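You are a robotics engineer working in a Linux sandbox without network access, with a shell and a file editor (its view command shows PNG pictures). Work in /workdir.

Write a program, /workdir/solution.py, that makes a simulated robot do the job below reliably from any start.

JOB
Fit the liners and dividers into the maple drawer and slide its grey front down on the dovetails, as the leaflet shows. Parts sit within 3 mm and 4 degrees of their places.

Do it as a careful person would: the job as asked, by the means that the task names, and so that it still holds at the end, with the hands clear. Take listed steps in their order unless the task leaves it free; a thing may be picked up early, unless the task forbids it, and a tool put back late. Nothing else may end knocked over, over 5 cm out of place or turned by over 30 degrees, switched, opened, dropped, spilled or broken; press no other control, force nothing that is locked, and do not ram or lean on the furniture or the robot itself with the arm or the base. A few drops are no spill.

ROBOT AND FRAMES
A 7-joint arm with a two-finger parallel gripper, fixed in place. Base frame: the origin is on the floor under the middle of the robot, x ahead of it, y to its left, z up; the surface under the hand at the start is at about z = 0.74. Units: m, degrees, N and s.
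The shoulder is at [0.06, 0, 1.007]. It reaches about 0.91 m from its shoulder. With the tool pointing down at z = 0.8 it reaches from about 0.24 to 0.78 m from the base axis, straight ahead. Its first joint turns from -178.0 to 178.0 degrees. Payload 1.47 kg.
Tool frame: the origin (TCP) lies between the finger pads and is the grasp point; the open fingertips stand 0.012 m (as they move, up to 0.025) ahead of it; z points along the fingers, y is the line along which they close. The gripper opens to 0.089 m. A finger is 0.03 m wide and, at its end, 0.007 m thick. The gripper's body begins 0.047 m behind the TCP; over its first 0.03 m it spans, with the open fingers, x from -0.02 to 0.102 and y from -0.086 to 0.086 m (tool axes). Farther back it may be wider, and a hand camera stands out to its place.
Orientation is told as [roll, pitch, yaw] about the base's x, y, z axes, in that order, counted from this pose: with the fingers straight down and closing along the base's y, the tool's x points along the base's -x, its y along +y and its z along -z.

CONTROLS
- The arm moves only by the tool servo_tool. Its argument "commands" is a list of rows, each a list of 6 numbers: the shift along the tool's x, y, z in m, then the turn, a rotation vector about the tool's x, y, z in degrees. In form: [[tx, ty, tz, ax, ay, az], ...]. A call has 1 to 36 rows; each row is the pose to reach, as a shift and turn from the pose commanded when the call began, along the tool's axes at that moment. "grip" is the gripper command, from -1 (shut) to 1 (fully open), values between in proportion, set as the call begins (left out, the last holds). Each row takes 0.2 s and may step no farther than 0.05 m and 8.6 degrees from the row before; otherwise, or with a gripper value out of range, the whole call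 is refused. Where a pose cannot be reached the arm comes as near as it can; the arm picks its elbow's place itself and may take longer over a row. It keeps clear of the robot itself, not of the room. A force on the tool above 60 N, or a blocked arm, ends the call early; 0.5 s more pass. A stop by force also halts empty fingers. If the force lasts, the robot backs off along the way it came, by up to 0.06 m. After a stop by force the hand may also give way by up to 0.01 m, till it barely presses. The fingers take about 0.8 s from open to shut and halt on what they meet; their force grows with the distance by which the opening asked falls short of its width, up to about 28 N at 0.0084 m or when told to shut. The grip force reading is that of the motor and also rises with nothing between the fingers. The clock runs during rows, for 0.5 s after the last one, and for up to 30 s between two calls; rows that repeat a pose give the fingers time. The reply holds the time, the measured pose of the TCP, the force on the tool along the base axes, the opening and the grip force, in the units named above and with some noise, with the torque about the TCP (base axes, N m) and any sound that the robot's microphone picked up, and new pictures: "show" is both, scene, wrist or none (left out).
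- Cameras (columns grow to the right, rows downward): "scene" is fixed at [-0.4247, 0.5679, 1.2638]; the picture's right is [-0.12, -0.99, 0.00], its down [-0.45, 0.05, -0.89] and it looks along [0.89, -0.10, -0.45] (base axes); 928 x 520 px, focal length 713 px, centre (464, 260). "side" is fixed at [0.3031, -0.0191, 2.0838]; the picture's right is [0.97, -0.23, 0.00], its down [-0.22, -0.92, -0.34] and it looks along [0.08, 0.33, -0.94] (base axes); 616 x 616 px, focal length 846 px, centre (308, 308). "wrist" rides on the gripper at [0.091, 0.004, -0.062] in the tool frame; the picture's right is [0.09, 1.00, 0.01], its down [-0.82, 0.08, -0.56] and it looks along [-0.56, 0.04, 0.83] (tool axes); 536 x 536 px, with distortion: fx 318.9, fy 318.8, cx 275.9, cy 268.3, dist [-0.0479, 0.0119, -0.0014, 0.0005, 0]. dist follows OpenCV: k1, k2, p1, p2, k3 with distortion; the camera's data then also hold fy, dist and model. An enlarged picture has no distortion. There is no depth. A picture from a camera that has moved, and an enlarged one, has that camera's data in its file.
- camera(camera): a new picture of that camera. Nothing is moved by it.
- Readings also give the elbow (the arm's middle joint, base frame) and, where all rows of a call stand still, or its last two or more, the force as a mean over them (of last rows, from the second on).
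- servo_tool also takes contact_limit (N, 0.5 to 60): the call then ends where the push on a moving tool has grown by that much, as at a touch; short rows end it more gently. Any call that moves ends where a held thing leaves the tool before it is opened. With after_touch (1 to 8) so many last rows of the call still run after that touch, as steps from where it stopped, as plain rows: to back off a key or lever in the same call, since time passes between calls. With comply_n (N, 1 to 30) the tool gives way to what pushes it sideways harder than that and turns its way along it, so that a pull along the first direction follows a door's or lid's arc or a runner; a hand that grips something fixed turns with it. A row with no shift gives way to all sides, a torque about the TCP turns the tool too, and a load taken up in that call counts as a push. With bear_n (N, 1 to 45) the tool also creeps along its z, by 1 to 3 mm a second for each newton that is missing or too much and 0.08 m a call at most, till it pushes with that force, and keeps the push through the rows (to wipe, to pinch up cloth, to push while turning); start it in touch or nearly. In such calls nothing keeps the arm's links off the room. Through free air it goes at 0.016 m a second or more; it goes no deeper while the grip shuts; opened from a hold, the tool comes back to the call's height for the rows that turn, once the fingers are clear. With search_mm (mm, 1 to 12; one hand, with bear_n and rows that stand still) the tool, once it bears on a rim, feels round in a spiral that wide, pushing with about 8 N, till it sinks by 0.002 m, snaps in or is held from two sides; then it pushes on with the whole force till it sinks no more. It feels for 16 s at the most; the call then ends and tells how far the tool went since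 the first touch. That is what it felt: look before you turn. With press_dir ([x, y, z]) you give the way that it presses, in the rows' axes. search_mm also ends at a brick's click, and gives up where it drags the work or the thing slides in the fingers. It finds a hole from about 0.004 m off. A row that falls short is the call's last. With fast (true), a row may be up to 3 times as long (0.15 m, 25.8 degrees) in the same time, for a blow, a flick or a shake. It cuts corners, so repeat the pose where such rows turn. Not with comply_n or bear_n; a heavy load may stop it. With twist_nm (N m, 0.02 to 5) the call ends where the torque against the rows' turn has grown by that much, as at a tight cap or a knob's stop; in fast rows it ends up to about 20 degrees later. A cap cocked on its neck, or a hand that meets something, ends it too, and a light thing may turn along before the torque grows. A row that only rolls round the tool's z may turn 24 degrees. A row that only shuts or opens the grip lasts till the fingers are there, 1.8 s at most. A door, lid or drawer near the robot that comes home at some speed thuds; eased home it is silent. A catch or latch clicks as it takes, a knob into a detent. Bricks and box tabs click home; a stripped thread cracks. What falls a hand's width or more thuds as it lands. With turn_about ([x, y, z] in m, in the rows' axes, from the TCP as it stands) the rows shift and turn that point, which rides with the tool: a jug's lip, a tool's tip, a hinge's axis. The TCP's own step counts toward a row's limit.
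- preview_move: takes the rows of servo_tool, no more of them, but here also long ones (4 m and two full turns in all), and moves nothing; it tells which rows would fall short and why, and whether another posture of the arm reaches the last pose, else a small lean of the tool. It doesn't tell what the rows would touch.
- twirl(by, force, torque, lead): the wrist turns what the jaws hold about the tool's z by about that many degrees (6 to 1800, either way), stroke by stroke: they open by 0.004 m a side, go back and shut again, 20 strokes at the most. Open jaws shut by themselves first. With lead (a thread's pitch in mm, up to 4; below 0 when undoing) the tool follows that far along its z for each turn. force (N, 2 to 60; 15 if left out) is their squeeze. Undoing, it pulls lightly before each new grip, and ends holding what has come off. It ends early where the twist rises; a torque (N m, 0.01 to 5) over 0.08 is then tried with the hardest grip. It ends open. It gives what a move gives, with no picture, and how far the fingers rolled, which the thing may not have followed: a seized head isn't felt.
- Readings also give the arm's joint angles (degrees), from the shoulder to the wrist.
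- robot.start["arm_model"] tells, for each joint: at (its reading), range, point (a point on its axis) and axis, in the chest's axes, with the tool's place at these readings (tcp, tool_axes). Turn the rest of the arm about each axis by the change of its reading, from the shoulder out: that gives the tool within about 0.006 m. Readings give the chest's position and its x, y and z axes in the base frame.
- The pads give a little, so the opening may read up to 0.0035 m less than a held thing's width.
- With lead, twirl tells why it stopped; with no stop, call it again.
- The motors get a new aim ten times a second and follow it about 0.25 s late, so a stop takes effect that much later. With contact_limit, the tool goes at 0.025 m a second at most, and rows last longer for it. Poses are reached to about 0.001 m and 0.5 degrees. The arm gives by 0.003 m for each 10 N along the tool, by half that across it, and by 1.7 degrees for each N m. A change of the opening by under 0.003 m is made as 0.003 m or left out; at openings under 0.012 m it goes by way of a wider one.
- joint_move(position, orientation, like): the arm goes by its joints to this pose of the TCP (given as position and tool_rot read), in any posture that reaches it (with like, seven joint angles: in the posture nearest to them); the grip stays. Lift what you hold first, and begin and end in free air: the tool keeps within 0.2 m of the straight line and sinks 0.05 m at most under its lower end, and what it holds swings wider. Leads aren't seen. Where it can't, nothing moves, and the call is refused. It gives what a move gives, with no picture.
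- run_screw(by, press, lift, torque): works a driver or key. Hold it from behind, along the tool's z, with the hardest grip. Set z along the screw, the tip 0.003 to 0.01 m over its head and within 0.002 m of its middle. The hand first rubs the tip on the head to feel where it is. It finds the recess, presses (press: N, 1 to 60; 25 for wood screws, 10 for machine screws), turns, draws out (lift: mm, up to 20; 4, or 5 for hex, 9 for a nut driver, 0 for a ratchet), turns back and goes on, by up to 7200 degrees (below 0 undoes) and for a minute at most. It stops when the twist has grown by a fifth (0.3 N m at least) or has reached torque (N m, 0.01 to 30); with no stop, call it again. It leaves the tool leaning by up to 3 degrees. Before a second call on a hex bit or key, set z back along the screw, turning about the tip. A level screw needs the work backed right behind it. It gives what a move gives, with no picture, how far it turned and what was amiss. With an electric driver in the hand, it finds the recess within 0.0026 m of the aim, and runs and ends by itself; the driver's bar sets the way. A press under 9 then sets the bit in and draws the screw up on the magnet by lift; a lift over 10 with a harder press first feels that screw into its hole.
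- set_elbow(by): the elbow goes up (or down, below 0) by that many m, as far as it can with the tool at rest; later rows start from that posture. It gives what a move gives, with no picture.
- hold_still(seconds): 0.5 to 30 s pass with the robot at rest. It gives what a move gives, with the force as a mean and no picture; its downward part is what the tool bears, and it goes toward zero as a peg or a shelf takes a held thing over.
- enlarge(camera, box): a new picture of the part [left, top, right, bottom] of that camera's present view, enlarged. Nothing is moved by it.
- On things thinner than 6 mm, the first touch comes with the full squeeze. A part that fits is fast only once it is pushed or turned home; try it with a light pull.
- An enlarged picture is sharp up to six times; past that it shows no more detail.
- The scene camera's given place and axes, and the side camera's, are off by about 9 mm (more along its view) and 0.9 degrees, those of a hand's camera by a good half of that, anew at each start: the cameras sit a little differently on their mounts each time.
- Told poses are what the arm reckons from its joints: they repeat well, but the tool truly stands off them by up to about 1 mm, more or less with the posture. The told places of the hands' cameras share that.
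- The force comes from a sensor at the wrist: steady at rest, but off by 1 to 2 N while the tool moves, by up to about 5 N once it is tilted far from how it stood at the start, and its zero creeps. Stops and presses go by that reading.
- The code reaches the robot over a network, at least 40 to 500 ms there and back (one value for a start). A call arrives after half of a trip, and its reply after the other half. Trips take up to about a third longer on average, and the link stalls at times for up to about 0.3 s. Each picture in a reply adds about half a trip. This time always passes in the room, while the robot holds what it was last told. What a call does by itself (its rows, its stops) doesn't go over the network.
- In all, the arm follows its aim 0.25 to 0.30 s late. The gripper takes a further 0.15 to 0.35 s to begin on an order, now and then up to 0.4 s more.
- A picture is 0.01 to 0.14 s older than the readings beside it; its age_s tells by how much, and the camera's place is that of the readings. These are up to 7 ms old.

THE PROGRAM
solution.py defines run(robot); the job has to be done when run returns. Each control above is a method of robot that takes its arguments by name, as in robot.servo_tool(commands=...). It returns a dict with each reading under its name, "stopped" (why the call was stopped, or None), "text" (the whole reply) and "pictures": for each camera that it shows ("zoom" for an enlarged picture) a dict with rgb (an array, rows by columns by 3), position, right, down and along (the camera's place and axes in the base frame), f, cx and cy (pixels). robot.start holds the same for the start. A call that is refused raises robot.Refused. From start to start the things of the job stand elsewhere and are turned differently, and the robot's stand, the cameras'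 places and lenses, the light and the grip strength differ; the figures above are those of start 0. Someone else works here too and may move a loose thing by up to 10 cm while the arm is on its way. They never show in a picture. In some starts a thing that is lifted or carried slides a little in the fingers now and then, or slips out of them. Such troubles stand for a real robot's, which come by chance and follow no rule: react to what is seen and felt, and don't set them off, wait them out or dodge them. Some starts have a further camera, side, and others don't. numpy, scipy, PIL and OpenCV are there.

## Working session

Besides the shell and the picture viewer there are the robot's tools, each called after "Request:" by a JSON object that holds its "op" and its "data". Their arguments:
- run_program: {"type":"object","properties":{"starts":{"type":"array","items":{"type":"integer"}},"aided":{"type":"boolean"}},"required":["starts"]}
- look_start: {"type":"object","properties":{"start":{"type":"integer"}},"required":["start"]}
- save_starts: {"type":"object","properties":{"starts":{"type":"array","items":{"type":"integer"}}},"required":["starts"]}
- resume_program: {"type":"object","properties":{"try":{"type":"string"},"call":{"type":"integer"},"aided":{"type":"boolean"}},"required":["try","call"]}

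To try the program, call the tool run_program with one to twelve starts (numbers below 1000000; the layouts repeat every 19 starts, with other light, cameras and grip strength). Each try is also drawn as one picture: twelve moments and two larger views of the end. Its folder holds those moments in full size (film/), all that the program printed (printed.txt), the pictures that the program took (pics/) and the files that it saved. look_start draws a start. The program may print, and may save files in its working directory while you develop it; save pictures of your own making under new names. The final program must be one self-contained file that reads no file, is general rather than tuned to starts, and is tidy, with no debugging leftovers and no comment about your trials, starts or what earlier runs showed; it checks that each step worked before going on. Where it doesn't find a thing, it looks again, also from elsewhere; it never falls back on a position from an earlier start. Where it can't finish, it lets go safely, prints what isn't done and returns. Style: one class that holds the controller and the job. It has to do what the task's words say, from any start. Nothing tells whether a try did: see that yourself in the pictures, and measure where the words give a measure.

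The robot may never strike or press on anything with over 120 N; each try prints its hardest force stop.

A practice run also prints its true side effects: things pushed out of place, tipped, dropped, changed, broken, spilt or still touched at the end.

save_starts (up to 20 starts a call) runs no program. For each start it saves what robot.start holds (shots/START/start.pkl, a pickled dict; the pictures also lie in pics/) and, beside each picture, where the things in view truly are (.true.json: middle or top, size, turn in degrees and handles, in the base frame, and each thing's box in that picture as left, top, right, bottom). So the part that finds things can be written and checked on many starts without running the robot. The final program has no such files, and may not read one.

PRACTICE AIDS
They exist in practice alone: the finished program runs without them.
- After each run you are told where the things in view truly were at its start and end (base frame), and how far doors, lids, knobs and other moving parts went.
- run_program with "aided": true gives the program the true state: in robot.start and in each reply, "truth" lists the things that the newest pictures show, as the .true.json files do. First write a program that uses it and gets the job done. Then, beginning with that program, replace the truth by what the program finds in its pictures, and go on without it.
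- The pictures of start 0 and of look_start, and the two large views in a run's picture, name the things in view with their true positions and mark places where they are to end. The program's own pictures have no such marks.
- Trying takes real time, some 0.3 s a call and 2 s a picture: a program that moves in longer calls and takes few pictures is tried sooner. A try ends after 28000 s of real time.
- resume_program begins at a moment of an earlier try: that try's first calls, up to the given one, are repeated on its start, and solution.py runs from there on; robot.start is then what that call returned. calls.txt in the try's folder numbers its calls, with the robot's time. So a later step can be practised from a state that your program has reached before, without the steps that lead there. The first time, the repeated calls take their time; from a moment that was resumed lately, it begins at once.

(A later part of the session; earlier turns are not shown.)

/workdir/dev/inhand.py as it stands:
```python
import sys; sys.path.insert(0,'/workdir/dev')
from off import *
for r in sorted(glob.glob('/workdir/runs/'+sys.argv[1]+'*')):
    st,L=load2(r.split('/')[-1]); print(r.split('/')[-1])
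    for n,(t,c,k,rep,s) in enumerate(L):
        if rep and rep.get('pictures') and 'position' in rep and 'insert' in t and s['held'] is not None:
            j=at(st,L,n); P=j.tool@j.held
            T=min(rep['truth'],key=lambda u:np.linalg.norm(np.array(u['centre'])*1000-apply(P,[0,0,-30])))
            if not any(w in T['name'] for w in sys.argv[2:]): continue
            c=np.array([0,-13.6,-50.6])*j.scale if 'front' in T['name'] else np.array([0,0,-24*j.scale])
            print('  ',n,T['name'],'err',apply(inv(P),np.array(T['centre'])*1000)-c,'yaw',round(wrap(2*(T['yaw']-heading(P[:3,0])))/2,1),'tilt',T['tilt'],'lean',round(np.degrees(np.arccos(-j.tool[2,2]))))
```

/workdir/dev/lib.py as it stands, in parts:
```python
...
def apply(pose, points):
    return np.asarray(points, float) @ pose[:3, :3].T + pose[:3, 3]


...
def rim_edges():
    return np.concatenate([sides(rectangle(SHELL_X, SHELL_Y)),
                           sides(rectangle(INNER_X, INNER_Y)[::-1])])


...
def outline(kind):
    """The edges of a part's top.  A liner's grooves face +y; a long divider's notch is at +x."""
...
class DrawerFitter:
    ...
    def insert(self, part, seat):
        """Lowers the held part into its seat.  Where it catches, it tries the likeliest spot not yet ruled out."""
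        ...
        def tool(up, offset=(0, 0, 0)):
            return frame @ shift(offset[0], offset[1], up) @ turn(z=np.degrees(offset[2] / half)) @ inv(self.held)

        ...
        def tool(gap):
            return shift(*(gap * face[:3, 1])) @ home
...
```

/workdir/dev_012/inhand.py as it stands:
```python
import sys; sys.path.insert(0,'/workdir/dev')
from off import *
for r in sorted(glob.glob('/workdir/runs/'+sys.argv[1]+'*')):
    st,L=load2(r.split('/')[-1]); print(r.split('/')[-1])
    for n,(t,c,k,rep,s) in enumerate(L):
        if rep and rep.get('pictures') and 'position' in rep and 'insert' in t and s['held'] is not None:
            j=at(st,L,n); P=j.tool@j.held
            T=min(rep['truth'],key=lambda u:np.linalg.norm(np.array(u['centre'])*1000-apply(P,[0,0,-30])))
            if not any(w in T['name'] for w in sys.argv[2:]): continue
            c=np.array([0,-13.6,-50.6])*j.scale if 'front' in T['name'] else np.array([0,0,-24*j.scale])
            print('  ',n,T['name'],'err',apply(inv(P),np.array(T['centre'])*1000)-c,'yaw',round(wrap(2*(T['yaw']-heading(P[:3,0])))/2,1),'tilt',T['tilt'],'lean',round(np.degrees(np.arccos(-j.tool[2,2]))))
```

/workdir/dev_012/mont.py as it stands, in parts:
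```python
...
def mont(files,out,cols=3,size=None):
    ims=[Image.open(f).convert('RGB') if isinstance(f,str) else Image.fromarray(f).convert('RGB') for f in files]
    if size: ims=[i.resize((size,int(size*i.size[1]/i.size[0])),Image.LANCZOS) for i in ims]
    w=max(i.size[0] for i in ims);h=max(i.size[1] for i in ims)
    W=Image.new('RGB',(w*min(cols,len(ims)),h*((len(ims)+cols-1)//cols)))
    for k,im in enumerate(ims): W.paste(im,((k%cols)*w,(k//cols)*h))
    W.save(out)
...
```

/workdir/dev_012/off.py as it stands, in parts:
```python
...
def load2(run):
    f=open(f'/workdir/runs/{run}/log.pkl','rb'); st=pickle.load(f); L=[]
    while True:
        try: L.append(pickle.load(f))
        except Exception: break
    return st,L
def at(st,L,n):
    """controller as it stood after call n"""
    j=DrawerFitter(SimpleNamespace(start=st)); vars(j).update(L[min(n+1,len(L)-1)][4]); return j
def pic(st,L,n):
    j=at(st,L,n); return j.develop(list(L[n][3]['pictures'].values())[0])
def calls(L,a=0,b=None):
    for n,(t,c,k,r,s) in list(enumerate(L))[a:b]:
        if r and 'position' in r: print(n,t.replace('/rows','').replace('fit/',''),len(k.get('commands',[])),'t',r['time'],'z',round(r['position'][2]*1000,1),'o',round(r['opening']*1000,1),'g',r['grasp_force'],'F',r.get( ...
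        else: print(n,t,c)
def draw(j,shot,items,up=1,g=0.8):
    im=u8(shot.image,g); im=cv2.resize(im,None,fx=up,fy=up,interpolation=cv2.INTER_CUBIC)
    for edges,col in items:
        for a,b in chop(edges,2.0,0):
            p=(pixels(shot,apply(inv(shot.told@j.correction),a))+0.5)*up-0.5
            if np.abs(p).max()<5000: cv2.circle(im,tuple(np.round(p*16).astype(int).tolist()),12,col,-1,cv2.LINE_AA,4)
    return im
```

Request:
{"op": "run_program", "data": {"starts": [8,9,19,22,25,26,27,28,30,35,36,37], "aided": true}}

```text
start 8: the program ran to its end; ended at 869 s after 369 calls; force stops 0; side effects: w short1 was dropped, not set down; picture: runs/014_start8/film.png
truly, at the start (base frame, m): open drawer shell middle [0.339, 0.402, 0.778], turned 50.0 degrees; grey drawer front middle [0.181, 0.737, 0.798], turned 38.0 degrees; side liner middle [0.235, 0.539, 0.778], turned 38.0 degrees; end liner middle [0.188, 0.599, 0.778], turned 38.0 degrees; side liner middle [0.165, 0.629, 0.778], turned 38.0 degrees; end liner middle [0.212, 0.569, 0.778], turned 38.0 degrees; long divider middle [0.461, 0.248, 0.778], turned 38.0 degrees; long divider middle [0.485, 0.218, 0.778], turned 38.0 degrees; long divider middle [0.508, 0.188, 0.778], turned 38.0 degrees; cross divider middle [0.531, 0.158, 0.778], turned 38.0 degrees; short divider middle [0.465, 0.047, 0.778], turned 38.0 degrees; short divider middle [0.529, 0.096, 0.778], turned 38.0 degrees; short divider middle [0.599, 0.151, 0.778], turned 38.0 degrees; short divider middle [0.656, 0.195, 0.778], turned 38.0 degrees; drawer leaflet middle [0.541, 0.592, 0.881], turned -54.0 degrees
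truly, at the end (base frame, m): open drawer shell middle [0.339, 0.402, 0.778], turned 50.0 degrees; grey drawer front middle [0.181, 0.737, 0.798], turned 38.0 degrees; side liner middle [0.264, 0.32, 0.781], turned -40.0 degrees; end liner middle [0.258, 0.47, 0.781], turned -130.0 degrees; side liner middle [0.407, 0.491, 0.781], turned 140.0 degrees; end liner middle [0.414, 0.34, 0.781], turned 50.0 degrees; long divider middle [0.3, 0.363, 0.781], turned 140.0 degrees; long divider middle [0.336, 0.406, 0.781], turned 140.0 degrees; long divider middle [0.372, 0.449, 0.781], turned 140.0 degrees; cross divider middle [0.298, 0.438, 0.781], turned 50.0 degrees; short divider middle [0.465, 0.047, 0.778], turned 38.0 degrees; short divider middle [0.486, 0.157, 0.759], turned 35.0 degrees; short divider middle [0.356, 0.353, 0.781], turned 51.0 degrees; short divider middle [0.282, 0.342, 0.781], turned 50.0 degrees; black lead plug middle [0.654, 0.009, 0.754], turned -84.0 degrees; black lead middle [0.563, -0.057, 0.751]

start 9: the program ran to its end; ended at 980 s after 451 calls; force stops 0; side effects: w short1 was dropped, not set down; picture: runs/014_start9/film.png
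truly, at the start (base frame, m): open drawer shell middle [0.453, 0.035, 0.767], turned 87.0 degrees; grey drawer front middle [0.474, 0.384, 0.793], turned -180.0 degrees; side liner middle [0.474, 0.324, 0.766], turned 0.0 degrees; end liner middle [0.475, -0.157, 0.766], turned 0.0 degrees; side liner middle [0.474, 0.245, 0.766], turned 0.0 degrees; end liner middle [0.476, -0.276, 0.766], turned -180.0 degrees; long divider middle [0.474, 0.205, 0.766], turned 0.0 degrees; long divider middle [0.476, -0.197, 0.766], turned 0.0 degrees; long divider middle [0.474, 0.284, 0.766], turned 0.0 degrees; cross divider middle [0.476, -0.236, 0.766], turned -180.0 degrees; short divider middle [0.351, -0.325, 0.766], turned 0.0 degrees; short divider middle [0.435, -0.325, 0.766], turned 0.0 degrees; short divider middle [0.518, -0.325, 0.766], turned 0.0 degrees; short divider middle [0.602, -0.325, 0.766], turned 0.0 degrees; black lead plug middle [0.456, -0.44, 0.741], turned -61.0 degrees; black lead middle [0.389, -0.533, 0.738]
truly, at the end (base frame, m): open drawer shell middle [0.453, 0.035, 0.767], turned 87.0 degrees; grey drawer front middle [0.474, 0.384, 0.793], turned -180.0 degrees; side liner middle [0.455, 0.151, 0.77], turned 177.0 degrees; end liner middle [0.554, 0.029, 0.77], turned 87.0 degrees; side liner middle [0.443, -0.081, 0.77], turned -3.0 degrees; end liner middle [0.343, 0.04, 0.77], turned -93.0 degrees; long divider middle [0.452, 0.093, 0.77], turned 177.0 degrees; long divider middle [0.449, 0.035, 0.77], turned 177.0 degrees; long divider middle [0.446, -0.024, 0.77], turned 177.0 degrees; cross divider middle [0.398, 0.038, 0.77], turned -93.0 degrees; short divider middle [0.351, -0.325, 0.766], turned 0.0 degrees; short divider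 middle [0.451, 0.064, 0.77], turned 87.0 degrees; short divider middle [0.499, 0.002, 0.77], turned 87.0 degrees; short divider middle [0.445, -0.052, 0.77], turned -93.0 degrees; drawer leaflet middle [0.734, -0.036, 0.868], turned -84.0 degrees

start 19: the program ran to its end; ended at 677 s after 331 calls; force stops 0; side effects: w cross was dropped, not set down; picture: runs/014_start19/film.png
truly, at the start (base frame, m): open drawer shell middle [0.403, 0.441, 0.772], turned -40.0 degrees; grey drawer front middle [0.19, 0.721, 0.798], turned -139.0 degrees; side liner middle [0.595, 0.251, 0.771], turned -139.0 degrees; end liner middle [0.255, 0.645, 0.771], turned 41.0 degrees; side liner middle [0.307, 0.585, 0.771], turned -139.0 degrees; end liner middle [0.577, 0.29, 0.771], turned -139.0 degrees; long divider middle [0.543, 0.311, 0.771], turned 41.0 degrees; long divider middle [0.229, 0.675, 0.771], turned -139.0 degrees; long divider middle [0.621, 0.221, 0.771], turned -139.0 degrees; cross divider middle [0.281, 0.615, 0.771], turned -139.0 degrees; short divider middle [0.558, 0.101, 0.771], turned 41.0 degrees; short divider middle [0.616, 0.152, 0.771], turned 38.0 degrees; short divider middle [0.685, 0.211, 0.771], turned 41.0 degrees; short divider middle [0.749, 0.266, 0.771], turned 41.0 degrees
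truly, at the end (base frame, m): open drawer shell middle [0.402, 0.441, 0.772], turned -40.0 degrees; grey drawer front middle [0.19, 0.721, 0.798], turned -139.0 degrees; side liner middle [0.316, 0.519, 0.775], turned -130.0 degrees; end liner middle [0.473, 0.525, 0.775], turned 140.0 degrees; side liner middle [0.495, 0.369, 0.775], turned 50.0 degrees; end liner middle [0.337, 0.363, 0.775], turned -40.0 degrees; long divider middle [0.361, 0.482, 0.775], turned 50.0 degrees; long divider middle [0.429, 0.414, 0.781], turned 45.0 degrees; long divider middle [0.405, 0.445, 0.775], turned 50.0 degrees; cross divider middle [0.343, 0.516, 0.797], turned -125.0 degrees; short divider middle [0.558, 0.101, 0.771], turned 41.0 degrees; short divider middle [0.616, 0.152, 0.771], turned 38.0 degrees; short divider middle [0.713, 0.166, 0.745], turned 37.0 degrees; short divider middle [0.749, 0.266, 0.771], turned 41.0 degrees; black lead plug middle [0.724, 0.089, 0.746], turned -60.0 degrees; black lead plug middle [0.755, 0.076, 0.746], turned -39.0 degrees

start 22: the program ran to its end; ended at 640 s after 293 calls; force stops 0; side effects: w cross was dropped, not set down; picture: runs/014_start22/film.png
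truly, at the start (base frame, m): open drawer shell middle [0.411, 0.283, 0.767], turned 99.0 degrees; grey drawer front middle [0.36, 0.619, 0.792], turned -165.0 degrees; side liner middle [0.376, 0.562, 0.766], turned 15.0 degrees; end liner middle [0.53, -0.015, 0.766], turned -165.0 degrees; side liner middle [0.386, 0.525, 0.766], turned -165.0 degrees; end liner middle [0.5, 0.096, 0.766], turned -165.0 degrees; long divider middle [0.405, 0.451, 0.766], turned -165.0 degrees; long divider middle [0.395, 0.488, 0.766], turned -165.0 degrees; long divider middle [0.51, 0.059, 0.766], turned 15.0 degrees; cross divider middle [0.52, 0.022, 0.766], turned -165.0 degrees; short divider middle [0.425, -0.093, 0.766], turned 15.0 degrees; short divider middle [0.503, -0.072, 0.766], turned 15.0 degrees; short divider middle [0.582, -0.051, 0.766], turned 15.0 degrees; short divider middle [0.656, -0.031, 0.766], turned 17.0 degrees; black lead middle [0.478, -0.207, 0.738]; black lead plug middle [0.592, -0.21, 0.742], turned -104.0 degrees
truly, at the end (base frame, m): open drawer shell middle [0.411, 0.282, 0.767], turned 99.0 degrees; grey drawer front middle [0.36, 0.619, 0.792], turned -165.0 degrees; side liner middle [0.39, 0.393, 0.769], turned -171.0 degrees; end liner middle [0.306, 0.265, 0.769], turned -81.0 degrees; side liner middle [0.425, 0.169, 0.769], turned 9.0 degrees; end liner middle [0.509, 0.297, 0.769], turned 99.0 degrees; long divider middle [0.417, 0.226, 0.809], turned -172.0 degrees; long divider middle [0.395, 0.488, 0.766], turned -165.0 degrees; long divider middle [0.511, 0.056, 0.766], turned 15.0 degrees; cross divider middle [0.467, 0.083, 0.768], turned -148.0 degrees; short divider middle [0.425, -0.093, 0.766], turned 15.0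 degrees; short divider middle [0.503, -0.072, 0.766], turned 15.0 degrees; short divider middle [0.582, -0.051, 0.766], turned 15.0 degrees; short divider middle [0.714, 0.115, 0.741], turned -96.0 degrees; black lead plug middle [0.592, -0.21, 0.742], turned -104.0 degrees; black lead middle [0.478, -0.207, 0.738]

start 25: the program ran to its end; ended at 919 s after 433 calls; force stops 0; side effects: w short2 was dropped, not set down; picture: runs/014_start25/film.png
truly, at the start (base frame, m): open drawer shell middle [0.412, -0.026, 0.771], turned 174.0 degrees; grey drawer front middle [0.504, 0.334, 0.796], turned 169.0 degrees; side liner middle [0.469, 0.161, 0.77], turned -11.0 degrees; end liner middle [0.492, 0.275, 0.77], turned -11.0 degrees; side liner middle [0.484, 0.237, 0.77], turned 169.0 degrees; end liner middle [0.374, -0.311, 0.77], turned -11.0 degrees; long divider middle [0.397, -0.197, 0.77], turned -11.0 degrees; long divider middle [0.389, -0.235, 0.77], turned -11.0 degrees; long divider middle [0.382, -0.273, 0.77], turned -11.0 degrees; cross divider middle [0.477, 0.199, 0.77], turned 169.0 degrees; short divider middle [0.244, -0.334, 0.77], turned -11.0 degrees; short divider middle [0.324, -0.35, 0.77], turned -11.0 degrees; short divider middle [0.405, -0.367, 0.77], turned -11.0 degrees; short divider middle [0.497, -0.385, 0.77], turned -13.0 degrees; drawer leaflet middle [0.679, -0.031, 0.872], turned -102.0 degrees
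truly, at the end (base frame, m): open drawer shell middle [0.411, -0.027, 0.771], turned 174.0 degrees; grey drawer front middle [0.504, 0.334, 0.796], turned 169.0 degrees; side liner middle [0.525, -0.043, 0.773], turned 84.0 degrees; end liner middle [0.401, -0.135, 0.773], turned -6.0 degrees; side liner middle [0.297, -0.021, 0.773], turned -96.0 degrees; end liner middle [0.421, 0.072, 0.773], turned 174.0 degrees; long divider middle [0.354, -0.026, 0.773], turned -95.0 degrees; long divider middle [0.411, -0.032, 0.773], turned -95.0 degrees; long divider middle [0.468, -0.038, 0.773], turned -95.0 degrees; cross divider middle [0.406, -0.082, 0.773], turned 174.0 degrees; short divider middle [0.244, -0.334, 0.77], turned -11.0 degrees; short divider middle [0.324, -0.35, 0.77], turned -11.0 degrees; short divider middle [0.404, -0.314, 0.75], turned 26.0 degrees; short divider middle [0.497, -0.04, 0.773], turned -5.0 degrees; black lead plug middle [0.325, -0.417, 0.745], turned -81.0 degrees; black lead plug middle [0.336, -0.505, 0.745], turned -97.0 degrees

start 26: the program ran to its end; ended at 189 s after 100 calls; force stops 0; side effects: none; picture: runs/014_start26/film.png
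truly, at the start (base frame, m): open drawer shell middle [0.484, 0.008, 0.779], turned -111.0 degrees; grey drawer front middle [0.538, 0.369, 0.805], turned 171.0 degrees; side liner middle [0.51, 0.198, 0.778], turned -9.0 degrees; end liner middle [0.523, 0.274, 0.778], turned -9.0 degrees; side liner middle [0.516, 0.236, 0.778], turned -9.0 degrees; end liner middle [0.529, 0.311, 0.778], turned -9.0 degrees; long divider middle [0.451, -0.165, 0.778], turned -9.0 degrees; long divider middle [0.445, -0.202, 0.778], turned -9.0 degrees; long divider middle [0.439, -0.24, 0.778], turned -9.0 degrees; cross divider middle [0.433, -0.278, 0.778], turned -9.0 degrees; short divider middle [0.305, -0.305, 0.778], turned -9.0 degrees; short divider middle [0.385, -0.318, 0.778], turned -9.0 degrees; short divider middle [0.465, -0.331, 0.778], turned -9.0 degrees; short divider middle [0.539, -0.344, 0.778], turned -10.0 degrees; drawer leaflet middle [0.732, -0.153, 0.881], turned -97.0 degrees
truly, at the end (base frame, m): open drawer shell middle [0.484, 0.007, 0.779], turned -111.0 degrees; grey drawer front middle [0.538, 0.369, 0.805], turned 171.0 degrees; side liner middle [0.504, 0.172, 0.77], turned -11.0 degrees; end liner middle [0.523, 0.274, 0.778], turned -9.0 degrees; side liner middle [0.516, 0.236, 0.778], turned -9.0 degrees; end liner middle [0.529, 0.311, 0.778], turned -9.0 degrees; long divider middle [0.451, -0.165, 0.778], turned -9.0 degrees; long divider middle [0.445, -0.202, 0.778], turned -9.0 degrees; long divider middle [0.439, -0.24, 0.778], turned -9.0 degrees; cross divider middle [0.433, -0.278, 0.778], turned -9.0 degrees; short divider middle [0.305, -0.305, 0.778], turned -9.0 degrees; short divider middle [0.385, -0.318, 0.778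], turned -9.0 degrees; short divider middle [0.465, -0.331, 0.778], turned -9.0 degrees; short divider middle [0.539, -0.344, 0.778], turned -10.0 degrees; drawer leaflet middle [0.732, -0.153, 0.881], turned -97.0 degrees

start 27: the program ran to its end; ended at 1033 s after 576 calls; force stops 0; side effects: w cross was dropped, not set down; picture: runs/014_start27/film.png
truly, at the start (base frame, m): open drawer shell middle [0.339, 0.402, 0.778], turned 50.0 degrees; grey drawer front middle [0.181, 0.737, 0.798], turned 38.0 degrees; side liner middle [0.235, 0.539, 0.778], turned 38.0 degrees; end liner middle [0.188, 0.599, 0.778], turned 38.0 degrees; side liner middle [0.165, 0.629, 0.778], turned 38.0 degrees; end liner middle [0.212, 0.569, 0.778], turned 38.0 degrees; long divider middle [0.461, 0.248, 0.778], turned 38.0 degrees; long divider middle [0.485, 0.218, 0.778], turned 38.0 degrees; long divider middle [0.508, 0.188, 0.778], turned 38.0 degrees; cross divider middle [0.531, 0.158, 0.778], turned 38.0 degrees; short divider middle [0.465, 0.047, 0.778], turned 38.0 degrees; short divider middle [0.529, 0.096, 0.778], turned 38.0 degrees; short divider middle [0.599, 0.151, 0.778], turned 38.0 degrees; short divider middle [0.656, 0.195, 0.778], turned 38.0 degrees; drawer leaflet middle [0.541, 0.592, 0.881], turned -54.0 degrees
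truly, at the end (base frame, m): open drawer shell middle [0.339, 0.401, 0.778], turned 49.0 degrees; grey drawer front middle [0.181, 0.737, 0.798], turned 38.0 degrees; side liner middle [0.263, 0.319, 0.781], turned -41.0 degrees; end liner middle [0.259, 0.47, 0.781], turned -131.0 degrees; side liner middle [0.409, 0.488, 0.781], turned 139.0 degrees; end liner middle [0.413, 0.338, 0.781], turned 49.0 degrees; long divider middle [0.3, 0.362, 0.781], turned 139.0 degrees; long divider middle [0.337, 0.404, 0.781], turned 139.0 degrees; long divider middle [0.492, 0.222, 0.774], turned 32.0 degrees; cross divider middle [0.5, 0.172, 0.778], turned 31.0 degrees; short divider middle [0.465, 0.047, 0.778], turned 38.0 degrees; short divider middle [0.529, 0.096, 0.778], turned 38.0 degrees; short divider middle [0.599, 0.151, 0.778], turned 38.0 degrees; short divider middle [0.282, 0.341, 0.781], turned 49.0 degrees; drawer leaflet middle [0.541, 0.592, 0.881], turned -54.0 degrees; black lead middle [0.563, -0.056, 0.751]

start 28: the program ran to its end; ended at 800 s after 360 calls; force stops 0; side effects: none; picture: runs/014_start28/film.png
truly, at the start (base frame, m): open drawer shell middle [0.453, 0.035, 0.767], turned 87.0 degrees; grey drawer front middle [0.474, 0.384, 0.793], turned -180.0 degrees; side liner middle [0.474, 0.324, 0.766], turned 0.0 degrees; end liner middle [0.475, -0.157, 0.766], turned 0.0 degrees; side liner middle [0.474, 0.245, 0.766], turned 0.0 degrees; end liner middle [0.476, -0.276, 0.766], turned -180.0 degrees; long divider middle [0.474, 0.205, 0.766], turned 0.0 degrees; long divider middle [0.476, -0.197, 0.766], turned 0.0 degrees; long divider middle [0.474, 0.284, 0.766], turned 0.0 degrees; cross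 divider middle [0.476, -0.236, 0.766], turned -180.0 degrees; short divider middle [0.351, -0.325, 0.766], turned 0.0 degrees; short divider middle [0.435, -0.325, 0.766], turned 0.0 degrees; short divider middle [0.518, -0.325, 0.766], turned 0.0 degrees; short divider middle [0.602, -0.325, 0.766], turned 0.0 degrees; black lead plug middle [0.456, -0.44, 0.741], turned -61.0 degrees; drawer leaflet middle [0.734, -0.036, 0.868], turned -84.0 degrees
truly, at the end (base frame, m): open drawer shell middle [0.455, 0.035, 0.767], turned 87.0 degrees; grey drawer front middle [0.474, 0.384, 0.793], turned -180.0 degrees; side liner middle [0.457, 0.151, 0.77], turned 177.0 degrees; end liner middle [0.556, 0.03, 0.77], turned 87.0 degrees; side liner middle [0.443, -0.081, 0.77], turned -3.0 degrees; end liner middle [0.345, 0.041, 0.77], turned -93.0 degrees; long divider middle [0.454, 0.094, 0.77], turned 177.0 degrees; long divider middle [0.451, 0.035, 0.77], turned 177.0 degrees; long divider middle [0.448, -0.023, 0.77], turned 177.0 degrees; cross divider middle [0.4, 0.036, 0.808], turned -94.0 degrees; short divider middle [0.351, -0.325, 0.766], turned 0.0 degrees; short divider middle [0.435, -0.325, 0.766], turned 0.0 degrees; short divider middle [0.518, -0.325, 0.766], turned 0.0 degrees; short divider middle [0.838, -0.275, 0.74], turned 107.0 degrees; drawer leaflet middle [0.778, 0.042, 0.868], turned -75.0 degrees; carton leaflet middle [1.0, 0.035, 0.868], turned 97.0 degrees

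start 30: the program ran to its end; ended at 816 s after 426 calls; force stops 0; side effects: w short3 was dropped, not set down; picture: runs/014_start30/film.png
truly, at the start (base frame, m): open drawer shell middle [0.348, 0.308, 0.76], turned -46.0 degrees; grey drawer front middle [0.179, 0.591, 0.784], turned -143.0 degrees; side liner middle [0.281, 0.458, 0.759], turned 37.0 degrees; end liner middle [0.259, 0.487, 0.759], turned -143.0 degrees; side liner middle [0.531, 0.132, 0.759], turned -143.0 degrees; end liner middle [0.508, 0.162, 0.759], turned -143.0 degrees; long divider middle [0.236, 0.517, 0.759], turned 37.0 degrees; long divider middle [0.575, 0.074, 0.759], turned 37.0 degrees; long divider middle [0.553, 0.103, 0.759], turned 37.0 degrees; cross divider middle [0.214, 0.546, 0.759], turned -143.0 degrees; short divider middle [0.515, -0.03, 0.759], turned 37.0 degrees; short divider middle [0.573, 0.013, 0.759], turned 37.0 degrees; short divider middle [0.635, 0.061, 0.759], turned 37.0 degrees; short divider middle [0.698, 0.109, 0.759], turned 37.0 degrees; drawer leaflet middle [0.583, 0.457, 0.863], turned -52.0 degrees
truly, at the end (base frame, m): open drawer shell middle [0.348, 0.308, 0.76], turned -46.0 degrees; grey drawer front middle [0.179, 0.591, 0.784], turned -143.0 degrees; side liner middle [0.427, 0.232, 0.763], turned 44.0 degrees; end liner middle [0.422, 0.379, 0.763], turned 134.0 degrees; side liner middle [0.275, 0.389, 0.763], turned -136.0 degrees; end liner middle [0.28, 0.242, 0.763], turned -46.0 degrees; long divider middle [0.278, 0.455, 0.755], turned 43.0 degrees; long divider middle [0.351, 0.311, 0.763], turned 44.0 degrees; long divider middle [0.314, 0.35, 0.763], turned 44.0 degrees; cross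 divider middle [0.247, 0.489, 0.761], turned -151.0 degrees; short divider middle [0.515, -0.03, 0.759], turned 37.0 degrees; short divider middle [0.573, 0.013, 0.759], turned 37.0 degrees; short divider middle [0.635, 0.061, 0.759], turned 37.0 degrees; short divider middle [0.677, 0.125, 0.747], turned 50.0 degrees; black lead plug middle [0.708, -0.025, 0.736], turned -62.0 degrees; black lead middle [0.659, -0.118, 0.733]

start 35: the program ran to its end; ended at 574 s after 282 calls; force stops 0; side effects: w cross was dropped, not set down; picture: runs/014_start35/film.png
truly, at the start (base frame, m): open drawer shell middle [0.42, -0.03, 0.768], turned 171.0 degrees; grey drawer front middle [0.532, 0.336, 0.794], turned 167.0 degrees; side liner middle [0.408, -0.191, 0.767], turned -13.0 degrees; end liner middle [0.507, 0.196, 0.767], turned 167.0 degrees; side liner middle [0.398, -0.23, 0.767], turned -13.0 degrees; end liner middle [0.38, -0.307, 0.767], turned 167.0 degrees; long divider middle [0.509, 0.238, 0.767], turned -13.0 degrees; long divider middle [0.49, 0.161, 0.767], turned 167.0 degrees; long divider middle [0.389, -0.268, 0.767], turned -13.0 degrees; cross divider middle [0.518, 0.276, 0.767], turned 167.0 degrees; short divider middle [0.246, -0.326, 0.767], turned -13.0 degrees; short divider middle [0.328, -0.346, 0.767], turned -13.0 degrees; short divider middle [0.41, -0.365, 0.767], turned -13.0 degrees; short divider middle [0.492, -0.384, 0.767], turned -13.0 degrees; drawer leaflet middle [0.701, -0.051, 0.869], turned -103.0 degrees
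truly, at the end (base frame, m): open drawer shell middle [0.42, -0.029, 0.768], turned 171.0 degrees; grey drawer front middle [0.532, 0.336, 0.794], turned 167.0 degrees; side liner middle [0.304, -0.015, 0.771], turned -99.0 degrees; end liner middle [0.402, -0.138, 0.771], turned -9.0 degrees; side liner middle [0.535, -0.052, 0.771], turned 81.0 degrees; end liner middle [0.436, 0.071, 0.771], turned 171.0 degrees; long divider middle [0.509, 0.239, 0.767], turned -13.0 degrees; long divider middle [0.493, 0.129, 0.761], turned 167.0 degrees; long divider middle [0.389, -0.269, 0.767], turned -13.0 degrees; cross divider middle [0.523, 0.249, 0.783], turned 167.0 degrees; short divider middle [0.246, -0.326, 0.767], turned -13.0 degrees; short divider middle [0.328, -0.346, 0.767], turned -13.0 degrees; short divider middle [0.41, -0.365, 0.767], turned -13.0 degrees; short divider middle [0.515, -0.317, 0.744], turned 34.0 degrees; black lead plug middle [0.334, -0.48, 0.742], turned -112.0 degrees; black lead plug middle [0.357, -0.567, 0.742], turned -109.0 degrees

start 36: the program ran to its end; ended at 620 s after 301 calls; force stops 0; side effects: none; picture: runs/014_start36/film.png
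truly, at the start (base frame, m): open drawer shell middle [0.212, 0.473, 0.777], turned -134.0 degrees; grey drawer front middle [-0.085, 0.668, 0.802], turned -122.0 degrees; side liner middle [0.06, 0.575, 0.776], turned 58.0 degrees; end liner middle [-0.004, 0.616, 0.776], turned 58.0 degrees; side liner middle [0.435, 0.337, 0.776], turned 58.0 degrees; end liner middle [-0.036, 0.636, 0.776], turned 58.0 degrees; long divider middle [0.371, 0.377, 0.776], turned 58.0 degrees; long divider middle [0.403, 0.357, 0.776], turned 58.0 degrees; long divider middle [0.467, 0.316, 0.776], turned -122.0 degrees; cross divider middle [0.028, 0.596, 0.776], turned -122.0 degrees; short divider middle [0.441, 0.186, 0.776], turned 56.0 degrees; short divider middle [0.486, 0.257, 0.776], turned 58.0 degrees; short divider middle [0.529, 0.325, 0.776], turned 58.0 degrees; short divider middle [0.572, 0.393, 0.776], turned 58.0 degrees
truly, at the end (base frame, m): open drawer shell middle [0.211, 0.472, 0.777], turned -134.0 degrees; grey drawer front middle [-0.085, 0.668, 0.802], turned -122.0 degrees; side liner middle [0.136, 0.389, 0.779], turned -44.0 degrees; end liner middle [0.142, 0.54, 0.779], turned -134.0 degrees; side liner middle [0.292, 0.549, 0.779], turned 136.0 degrees; end liner middle [0.287, 0.399, 0.779], turned 46.0 degrees; long divider middle [0.304, 0.422, 0.81], turned 30.0 degrees; long divider middle [0.403, 0.357, 0.776], turned 58.0 degrees; long divider middle [0.254, 0.509, 0.779], turned -44.0 degrees; cross divider middle [0.095, 0.563, 0.763], turned -134.0 degrees; short divider middle [0.441, 0.186, 0.776], turned 56.0 degrees; short divider middle [0.486, 0.257, 0.776], turned 58.0 degrees; short divider middle [0.529, 0.325, 0.776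], turned 58.0 degrees; short divider middle [0.491, 0.587, 0.751], turned -57.0 degrees; black lead plug middle [0.57, 0.229, 0.752], turned -66.0 degrees; drawer leaflet middle [0.297, 0.762, 0.879], turned -32.0 degrees

start 37: the program ran to its end; ended at 621 s after 343 calls; force stops 0; side effects: none; picture: runs/014_start37/film.png
truly, at the start (base frame, m): open drawer shell middle [0.409, -0.061, 0.775], turned 172.0 degrees; grey drawer front middle [0.511, 0.291, 0.8], turned 168.0 degrees; side liner middle [0.476, 0.12, 0.774], turned -12.0 degrees; end liner middle [0.491, 0.195, 0.774], turned -12.0 degrees; side liner middle [0.483, 0.158, 0.774], turned -12.0 degrees; end liner middle [0.386, -0.314, 0.774], turned 168.0 degrees; long divider middle [0.401, -0.239, 0.774], turned -12.0 degrees; long divider middle [0.394, -0.277, 0.774], turned -12.0 degrees; long divider middle [0.499, 0.233, 0.774], turned 168.0 degrees; cross divider middle [0.378, -0.352, 0.774], turned -12.0 degrees; short divider middle [0.249, -0.375, 0.774], turned -12.0 degrees; short divider middle [0.321, -0.39, 0.774], turned -11.0 degrees; short divider middle [0.409, -0.408, 0.774], turned -12.0 degrees; short divider middle [0.483, -0.423, 0.774], turned -14.0 degrees
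truly, at the end (base frame, m): open drawer shell middle [0.409, -0.061, 0.775], turned 172.0 degrees; grey drawer front middle [0.511, 0.291, 0.8], turned 168.0 degrees; side liner middle [0.476, 0.12, 0.774], turned -12.0 degrees; end liner middle [0.491, 0.195, 0.774], turned -12.0 degrees; side liner middle [0.487, 0.158, 0.774], turned -12.0 degrees; end liner middle [0.386, -0.314, 0.774], turned 168.0 degrees; long divider middle [0.401, -0.239, 0.774], turned -12.0 degrees; long divider middle [0.394, -0.277, 0.774], turned -12.0 degrees; long divider middle [0.499, 0.233, 0.774], turned 168.0 degrees; cross divider middle [0.378, -0.352, 0.774], turned -12.0 degrees; short divider middle [0.249, -0.375, 0.774], turned -12.0 degrees; short divider middle [0.321, -0.39, 0.774], turned -11.0 degrees; short divider middle [0.409, -0.408, 0.774], turned -12.0 degrees; short divider middle [0.483, -0.423, 0.774], turned -14.0 degrees; drawer leaflet middle [0.7, -0.154, 0.877], turned -102.0 degrees
```

```bash
cd /workdir; python3 dev/pecks.py 014 '' | cut -c1-330; for f in runs/014*/log.txt; do echo "## $f"; grep -E 'SETBACK|DROP|RECORD|RuntimeError|REFUSED|square' $f | sed -e "s/'name': //; s/'size'.*'yaw'/yaw/" | cut -c1-170; done
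```

```text
side liner 28 ok 20 tries [16  2  1  0  0  0  0  1] succ mean [ 0.08 -0.07  0.07] sd [0.45 0.46 0.15] end -0.01 0.51 slid [2.3 6.1]
end liner 20 ok 20 tries [20] succ mean [-0.11 -0.01 -0.05] sd [0.39 0.48 0.13] end 0.05 0.43 slid [2.1 4.  7.6]
long divider 19 ok 19 tries [19] succ mean [ 0.06 -0.06 -0.02] sd [0.47 0.29 0.13] end 0.07 0.57 slid [6.1]
cross divider 3 ok 3 tries [3] succ mean [ 0.17 -0.28  0.01] sd [0.23 0.34 0.14] end -0.21 0.08 slid []
short divider 5 ok 5 tries [5] succ mean [ 0.31 -0.04 -0.03] sd [0.43 0.4  0.13] end -0.14 0.17 slid []
014_start25 side liner end -0.22 -0.8 -0.2 0.1 u55 a-1.4 | 0.1 -0.6 0.1 u55 a-1.2 | 0.1 -0.3 0.2 u55 a-1.0 | -0.1 -0.1 0.1 u54 a-1.0 | -0.3 0.2 0.1 u54 a-1.5 | 0.2 -0.1 0.2 u54 a-1.5 | 0.3 0.5 0.1 u54 a-1.2 | 0.9 0.3 0.1 u54 a-1.3 | -0.3 0.7 -0.4 u54 a-1.2 | 1.8 0.7 -0.4 u54 a-1.6
014_start25 side liner end 0.04 -0.6 -0.2 -0.2 u52 a-1.2 | 0.4 -0.5 -0.2 u1 a0.7
014_start27 side liner end -0.22 0.7 -0.1 0.2 u51 a-0.1 | -0.7 -0.1 0.2 u52 a-0.2 | -0.3 0.2 0.3 u53 a0.2 | 0.5 1.1 0.2 u51 a0.1 | -0.0 -0.8 -0.1 u52 a-1.0 | 1.4 0.1 -0.2 u49 a-0.6 | -0.2 0.8 -0.2 u50 a1.8 | -0.0 -1.3 -0.1 u2 a1.0
014_start27 side liner end -0.24 0.4 -0.1 0.1 u52 a-0.5 | -1.0 -0.3 -0.0 u51 a-0.5 | -0.1 0.4 -0.0 u51 a-0.5 | 0.2 -0.6 -0.0 u51 a-0.8 | 0.8 0.1 -0.0 u51 a-0.9 | -0.1 0.9 -0.0 u51 a-0.9 | 2.7 1.4 0.2 u48 a-0.9 | 0.9 -1.1 0.1 u50 a-0.2 | 1.0 1.6 0.1 u50 a-0.3 | -0.6 -1.3 -0.0 u50 a-1.2
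014_start27 side liner end -0.43 -0.1 0.1 0.0 u51 a-0.4 | 0.5 -0.8 0.0 u50 a-0.5 | 0.7 0.7 0.0 u50 a-0.5 | -0.2 -0.2 0.0 u50 a-0.7 | -1.0 1.0 -0.1 u50 a-0.5 | 1.7 -0.1 0.0 u49 a0.0 | -0.5 -1.0 0.0 u50 a-0.5 | 0.9 0.5 0.0 u50 a-0.6 | -0.2 1.9 -0.1 u50 a-0.8 | -0.5 0.7 0.0 u50 a-0.4
014_start27 side liner end -0.51 0.6 0.2 -0.1 u48 a-0.7 | 0.2 -0.1 -0.1 u48 a-0.8 | 0.3 -0.4 -0.1 u0 a-0.7
014_start30 side liner end 0.36 0.1 -0.2 0.0 u52 a-1.3 | 0.1 0.1 0.0 u51 a-0.6 | 0.0 0.1 0.0 u51 a-1.1 | 0.4 0.8 0.0 u51 a-0.7 | 1.6 -0.4 0.0 u51 a-0.8 | 2.2 0.4 0.0 u50 a-0.6 | 0.9 -1.2 0.0 u50 a-0.6 | -0.1 1.7 0.0 u49 a-0.9 | -0.1 -0.9 0.0 u49 a-1.0 | 1.6 1.0 0.0 u49 a-0.4
014_start37 side liner end -0.19 0.1 -0.1 -0.1 u55 a-1.1 | 0.6 -0.8 -0.1 u55 a-1.2 | 0.5 0.5 -0.1 u55 a-1.0 | 1.0 0.2 -0.1 u55 a-0.9 | -0.5 -1.4 0.1 u54 a-0.9 | 0.9 -1.3 0.1 u55 a-1.0 | 0.0 1.0 0.1 u55 a-0.8 | -0.1 0.8 0.1 u54 a-1.0 | -0.1 1.3 0.1 u55 a-0.6 | 1.9 0.8 0.1 u54 a-0.7
014_start37 side liner end -0.42 -0.1 -0.3 -0.1 u54 a-0.8 | -0.1 -0.3 -0.1 u54 a-0.9 | 0.8 -0.3 -0.1 u54 a-1.3 | -0.1 0.3 -0.1 u54 a-1.0 | 0.3 -1.5 -0.1 u54 a-1.0 | 1.8 0.1 -0.1 u53 a-0.9 | 0.7 1.0 -0.1 u54 a-0.6 | -1.4 1.2 -0.1 u54 a-1.0 | 1.0 -0.8 -0.1 u53 a-1.1 | -0.1 1.4 -0.1 u53 a-1.2
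014_start37 side liner end -0.35 -0.0 -0.1 -0.2 u55 a-0.8 | 0.5 -0.6 -0.2 u54 a-0.9 | -0.0 -1.0 0.1 u54 a-0.9 | -0.2 0.5 0.2 u54 a-1.0 | 1.2 0.3 0.2 u54 a-1.0 | -0.3 0.7 -0.2 u54 a-0.6 | 1.9 0.2 -0.2 u54 a-0.9 | 0.0 1.6 -0.3 u53 a-1.1 | 1.0 -1.5 0.2 u54 a-0.9 | 1.6 -1.2 0.2 u54 a-1.2
014_start37 side liner end -0.25 -0.2 -0.3 -0.1 u54 a-0.8 | 0.4 -0.3 -0.0 u54 a-1.0 | -0.0 -0.1 -0.0 u54 a-0.8 | -0.1 0.2 -0.1 u54 a-0.8 | 1.0 0.7 -0.0 u54 a-1.0 | 0.4 -1.5 -0.1 u54 a-1.0 | 0.6 -0.5 -0.0 u54 a-1.1 | -0.1 1.6 -0.0 u54 a-0.8 | 2.0 -0.4 -0.0 u54 a-0.4 | 1.6 0.6 -0.0 u54 a-0.9
014_start9 side liner end -0.16 0.1 -0.4 0.2 u65 a0.0 | 0.6 0.3 0.2 u-0 a-0.8
## runs/014_start19/log.txt
DROP long divider seat 234
RECORD 6 236 248 260 {'long divider', 'centre': [0.429, 0.414, 0.781], yaw: 45.0, 'tilt': 90, 'foot_top_z': [0.75, 0.812]}
DROP cross divider mid 271
RECORD 3 272 284 296 {'cross divider', 'centre': [0.343, 0.516, 0.797], yaw: -125.0, 'tilt': 55, 'foot_top_z': [0.749, 0.845]}
DROP short divider start 306
RECORD 10 307 319 331 {'short divider', 'centre': [0.713, 0.166, 0.745], yaw: 37.0, 'tilt': 90, 'foot_top_z': [0.741, 0.75]}
## runs/014_start22/log.txt
DROP long divider seat 197
RECORD 7 199 211 223 {'long divider', 'centre': [0.417, 0.226, 0.809], yaw: -172.0, 'tilt': 3, 'foot_top_z': [0.78, 0.839]}
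DROP cross divider start 233
RECORD 2 234 246 258 {'cross divider', 'centre': [0.467, 0.083, 0.768], yaw: -148.0, 'tilt': 49, 'foot_top_z': [0.735, 0.801]}
DROP short divider start 268
RECORD 8 269 281 293 {'short divider', 'centre': [0.714, 0.115, 0.741], yaw: -96.0, 'tilt': 90, 'foot_top_z': [0.736, 0.745]}
## runs/014_start25/log.txt
 SETBACK it would not go in 56.545688626845504 188.1
 square -2.8330245828476563 [-1.   -0.5   3.7   0.09  0.37 -0.02]
DROP short divider start 408
RECORD 10 409 421 433 {'short divider', 'centre': [0.404, -0.314, 0.75], yaw: 26.0, 'tilt': 90, 'foot_top_z': [0.745, 0.755]}
## runs/014_start26/log.txt
 SETBACK it slipped out of the fingers 42.54425292745657 113.9
 SETBACK it slipped out of the fingers 54.944252927456546 145.0
    raise RuntimeError("not found")
RuntimeError: not found
RECORD 4 76 88 100 {'side liner', 'centre': [0.504, 0.172, 0.77], yaw: -11.0, 'tilt': 139, 'foot_top_z': [0.749, 0.791]}
## runs/014_start27/log.txt
 SETBACK it would not go in 55.64430898674857 333.8
 SETBACK it would not go in 56.04430898674866 463.7
DROP long divider start 478
RECORD 5 479 491 503 {'long divider', 'centre': [0.493, 0.221, 0.774], yaw: 32.0, 'tilt': 90, 'foot_top_z': [0.769, 0.778]}
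DROP cross divider start 513
RECORD 3 514 526 538 {'cross divider', 'centre': [0.5, 0.172, 0.778], yaw: 31.0, 'tilt': 78, 'foot_top_z': [0.767, 0.788]}
DROP short divider seat 550
RECORD 8 552 564 576 {'short divider', 'centre': [0.282, 0.341, 0.781], yaw: 49.0, 'tilt': 0, 'foot_top_z': [0.758, 0.805]}
## runs/014_start28/log.txt
DROP cross divider seat 299
RECORD 1 301 313 325 {'cross divider', 'centre': [0.4, 0.036, 0.808], yaw: -94.0, 'tilt': 4, 'foot_top_z': [0.776, 0.841]}
DROP short divider start 335
REFUSED views/go_to_see/swing joint_move it found no way there; nothing moved
REFUSED views/go_to_see/swing joint_move it found no way there; nothing moved
REFUSED views/go_to_see/swing joint_move it found no way there; nothing moved
RECORD 8 336 348 360 {'short divider', 'centre': [0.838, -0.275, 0.74], yaw: 107.0, 'tilt': 90, 'foot_top_z': [0.735, 0.745]}
## runs/014_start30/log.txt
 SETBACK it would not go in 52.90244797294076 259.3
DROP long divider start 328
RECORD 6 329 341 353 {'long divider', 'centre': [0.278, 0.456, 0.755], yaw: 43.0, 'tilt': 90, 'foot_top_z': [0.751, 0.76]}
DROP cross divider start 366
RECORD 2 367 379 391 {'cross divider', 'centre': [0.247, 0.489, 0.761], yaw: -151.0, 'tilt': 80, 'foot_top_z': [0.748, 0.774]}
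DROP short divider start 401
RECORD 8 402 414 426 {'short divider', 'centre': [0.677, 0.125, 0.747], yaw: 50.0, 'tilt': 66, 'foot_top_z': [0.731, 0.764]}
## runs/014_start35/log.txt
DROP long divider start 181
RECORD 4 182 194 206 {'long divider', 'centre': [0.493, 0.129, 0.761], yaw: 167.0, 'tilt': 0, 'foot_top_z': [0.736, 0.786]}
DROP cross divider start 222
RECORD 3 223 235 247 {'cross divider', 'centre': [0.523, 0.249, 0.783], yaw: 167.0, 'tilt': 0, 'foot_top_z': [0.758, 0.808]}
DROP short divider start 257
RECORD 8 258 270 282 {'short divider', 'centre': [0.515, -0.317, 0.744], yaw: 34.0, 'tilt': 82, 'foot_top_z': [0.736, 0.753]}
## runs/014_start36/log.txt
DROP long divider start 206
RECORD 7 207 219 231 {'long divider', 'centre': [0.304, 0.422, 0.81], yaw: 30.0, 'tilt': 100, 'foot_top_z': [0.796, 0.825]}
DROP cross divider start 241
RECORD 0 242 254 266 {'cross divider', 'centre': [0.095, 0.563, 0.763], yaw: -134.0, 'tilt': 90, 'foot_top_z': [0.746, 0.78]}
DROP short divider start 276
RECORD 8 277 289 301 {'short divider', 'centre': [0.492, 0.582, 0.753], yaw: -49.0, 'tilt': 91, 'foot_top_z': [0.746, 0.76]}
## runs/014_start37/log.txt
 SETBACK it would not go in 58.58351136766123 174.3
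 SETBACK it would not go in 56.8835113676613 301.6
 SETBACK it would not go in 58.283511367661276 426.8
 SETBACK it would not go in 56.683511367661254 551.8
    raise RuntimeError("gave up")
RuntimeError: gave up
RECORD 2 319 331 343 {'side liner', 'centre': [0.487, 0.158, 0.774], yaw: -12.0, 'tilt': 0, 'foot_top_z': [0.75, 0.798]}
## runs/014_start8/log.txt
 square -2.299939257778078 [ 0.3  -1.    3.8   0.29 -0.13 -0.01]
DROP short divider start 344
RECORD 11 345 357 369 {'short divider', 'centre': [0.486, 0.157, 0.759], yaw: 35.0, 'tilt': 90, 'foot_top_z': [0.754, 0.763]}
## runs/014_start9/log.txt
 square -1.1645866175159654 [-2.1  -0.9   5.2   0.06  0.04 -0.02]
DROP short divider seat 425
RECORD 10 427 439 451 {'short divider', 'centre': [0.451, 0.064, 0.77], yaw: 87.0, 'tilt': 0, 'foot_top_z': [0.745, 0.794]}
```

```bash
cd /workdir; grep -v '^     z' runs/014_start37/log.txt | grep -v '  try' | head -24 | cut -c1-170; python3 dev/inhand.py 014_start3 side; python3 dev/inhand.py 014_start2[57] side;  python3 - <<'E'
import sys; sys.path.insert(0,'dev')
from off import *
ims=[]
st,L=load2('014_start37')
for tag in ('sight','align'):
    n=[n for n,l in enumerate(L) if l[0].endswith(tag+'/snap/rows')][0]
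    j=at(st,L,n); s=pic(st,L,n); p=j.current[0]; P=j.tool@j.held if j.held is not None else p.pose
    ims.append(draw(j,s,[(apply(P,outline(p.kind)*j.scale),(0,255,0)),(apply(j.shell,rim_edges()*j.scale),(0,0,255))],up=1.4))
mont(ims,'/tmp/a.png',3)
calls(L,43,62)
E
```

```text
shell 0.45096584073802054 [403.88 -59.97 801.5    0.     0.    -8.75] 1.0380000000000003
cal [0.56 0.46 0.49 0.45 0.39 0.42 0.5  0.47] [  3.37  -1.82  12.29  -0.02   0.06  -0.18 407.44 -65.05 804.93  -8.21   1.  ] 615 0.12722748172623627
dovetails [0.02 0.44]
fronts [0.67 0.35 0.28 0.31] table [1.74 1.73 1.73 1.65 1.63 1.63 1.58 1.53 1.18 0.75 0.61 0.76]
handle [-1.2  -1.25 -0.18 -0.21]
handle []
call 43 t 70.9 real 208
== side liner [0. 0. 0.] from [  5.07 233.43   0.79  -0.27]
 end 0 -0.19 0.67 y [-0.29 -0.07] 1.0
 shut 9.5 27.8 [-0.17  0.02  0.31  0.01  0.17  0.05] [-0.05 -0.    0.48]
 align [-1.38  5.61 -2.5   0.05] 1.0 9.5
 SETBACK it would not go in 58.58351136766123 174.3
 locate [ 0.88 -0.14  0.   -0.02] 0.67 0.99
== side liner [0. 0. 0.] from [  5.94 233.29   0.79  -0.3 ]
 end 0 -0.42 0.67 y [ 0.17 -0.  ] 1.0
 shut 9.5 27.7 [ 0.11  0.02  0.19 -0.03  0.1   0.01] [-0.66 -0.    0.28]
 align [-1.18  4.94 -2.2   0.06] 1.0 9.5
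 SETBACK it would not go in 56.8835113676613 301.6
 locate [1.02 0.33 0.   0.12] 0.68 1.0
== side liner [0. 0. 0.] from [  6.96 233.62   0.79  -0.18]
 end 0 -0.35 0.67 y [-0.15 -0.05] 1.0
 shut 9.5 27.9 [-0.12 -0.05  0.21  0.   -0.06  0.  ] [-0.08  0.    0.48]
 align [-1.11  4.81 -2.18  0.07] 1.0 9.5
 SETBACK it would not go in 58.283511367661276 426.8
014_start30
   54 side liner err [0.49 0.05 0.75] yaw 0.3 tilt 0 lean 0
   84 side liner err [-0.66  0.1   1.  ] yaw -0.2 tilt 0 lean 0
   161 side liner err [-1.27 -0.19  0.9 ] yaw -0.1 tilt 0 lean 0
014_start35
   54 side liner err [ 0.3   0.91 -0.51] yaw 0.4 tilt 0 lean 0
   91 side liner err [ 0.02 -1.09 -0.21] yaw 0.1 tilt 0 lean 0
014_start36
   54 side liner err [-0.91  0.08  0.18] yaw 0.0 tilt 0 lean 0
   84 side liner err [-0.14  0.04 -0.08] yaw 0.2 tilt 0 lean 0
014_start37
   54 side liner err [ 0.75 -0.49 -0.32] yaw 0.3 tilt 0 lean 0
   116 side liner err [ 0.62  0.26 -0.41] yaw 0.3 tilt 0 lean 0
   194 side liner err [ 0.72  0.16 -0.02] yaw 0.4 tilt 0 lean 0
   260 side liner err [-0.29 -0.5  -0.01] yaw 0.3 tilt 0 lean 0
014_start25
   54 side liner err [-0.45 -0.23  0.12] yaw -0.3 tilt 0 lean 0
   131 side liner err [-0.2   0.09  0.02] yaw -0.2 tilt 0 lean 0
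   183 side liner err [ 0.56 -0.18 -2.93] yaw -0.3 tilt 0 lean 20
014_start27
   54 side liner err [0.16 0.23 0.47] yaw -0.2 tilt 0 lean 0
   129 side liner err [0.04 0.52 1.13] yaw 0.3 tilt 0 lean 0
   224 side liner err [-0.4   0.32  0.43] yaw 0.3 tilt 0 lean 0
   301 side liner err [0.71 0.51 0.33] yaw 0.5 tilt 0 lean 0
43 pick/sight/travel/swing 0 t 97.3 z 944.4 o 3.8 g 0.1 F [-0.3, -1.3, -0.7]  
44 pick/sight/travel/move 5 t 99.7 z 854.8 o 16.8 g 0.0 F [-0.3, -1.0, -0.7]  
45 pick/sight/snap 2 t 100.7 z 854.8 o 16.8 g 0.1 F [-0.27, -1.08, -0.73]  
46 pick/move 4 t 102.2 z 840.4 o 16.8 g 0.0 F [0.1, 0.0, 0.3]  
47 pick/feel 3 t 103.4 z 840.5 o 16.8 g 0.2 F [0.15, 0.0, 0.27]  
48 pick/lower/move 16 t 107.2 z 795.6 o 16.8 g 0.1 F [0.0, 0.0, 0.4]  
49 pick/clasp 4 t 109.0 z 795.7 o 9.5 g 27.8 F [-0.02, 0.02, 0.58]  
50 pick/move 16 t 112.8 z 851.2 o 9.5 g 27.6 F [0.2, 0.1, -0.3]  
51 insert/travel/rise/move 5 t 114.4 z 945.4 o 9.5 g 27.7 F [0.1, 0.1, -0.8]  
52 insert/travel/swing 0 t 117.6 z 945.0 o 9.5 g 27.9 F [-0.2, 0.1, -0.6]  
53 insert/travel/move 4 t 119.0 z 877.9 o 9.5 g 28.2 F [0.0, -0.1, -0.4]  
54 insert/align/snap 2 t 120.0 z 878.8 o 9.5 g 28.7 F [-0.01, -0.08, -0.36]  
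55 insert/feel 3 t 121.4 z 874.4 o 9.5 g 27.5 F [0.17, -0.13, -0.52]  
56 insert/lower/move 31 t 128.2 z 856.2 o 9.5 g 28.2 F [0.2, -0.2, -0.2]  
57 insert/lower/move 26 t 130.8 z 851.7 o 9.5 g 28.1 F [0.3, 0.0, 0.1] stopped in row 10: the force on the tool changed by as much as was asked; the commanded po 
58 insert/lower/feel 3 t 132.0 z 851.7 o 9.5 g 28.4 F [0.15, -0.03, 0.22]  
59 insert 4 t 133.5 z 854.2 o 9.5 g 27.7 F [0.1, -0.2, -0.5]  
60 insert/lower/move 24 t 135.6 z 851.7 o 9.5 g 27.9 F [0.3, -0.1, 0.1] stopped in row 8: the force on the tool changed by as much as was asked; the commanded pos 
61 insert/lower/feel 3 t 136.8 z 851.7 o 9.5 g 28.2 F [0.05, -0.05, 0.25]  
```

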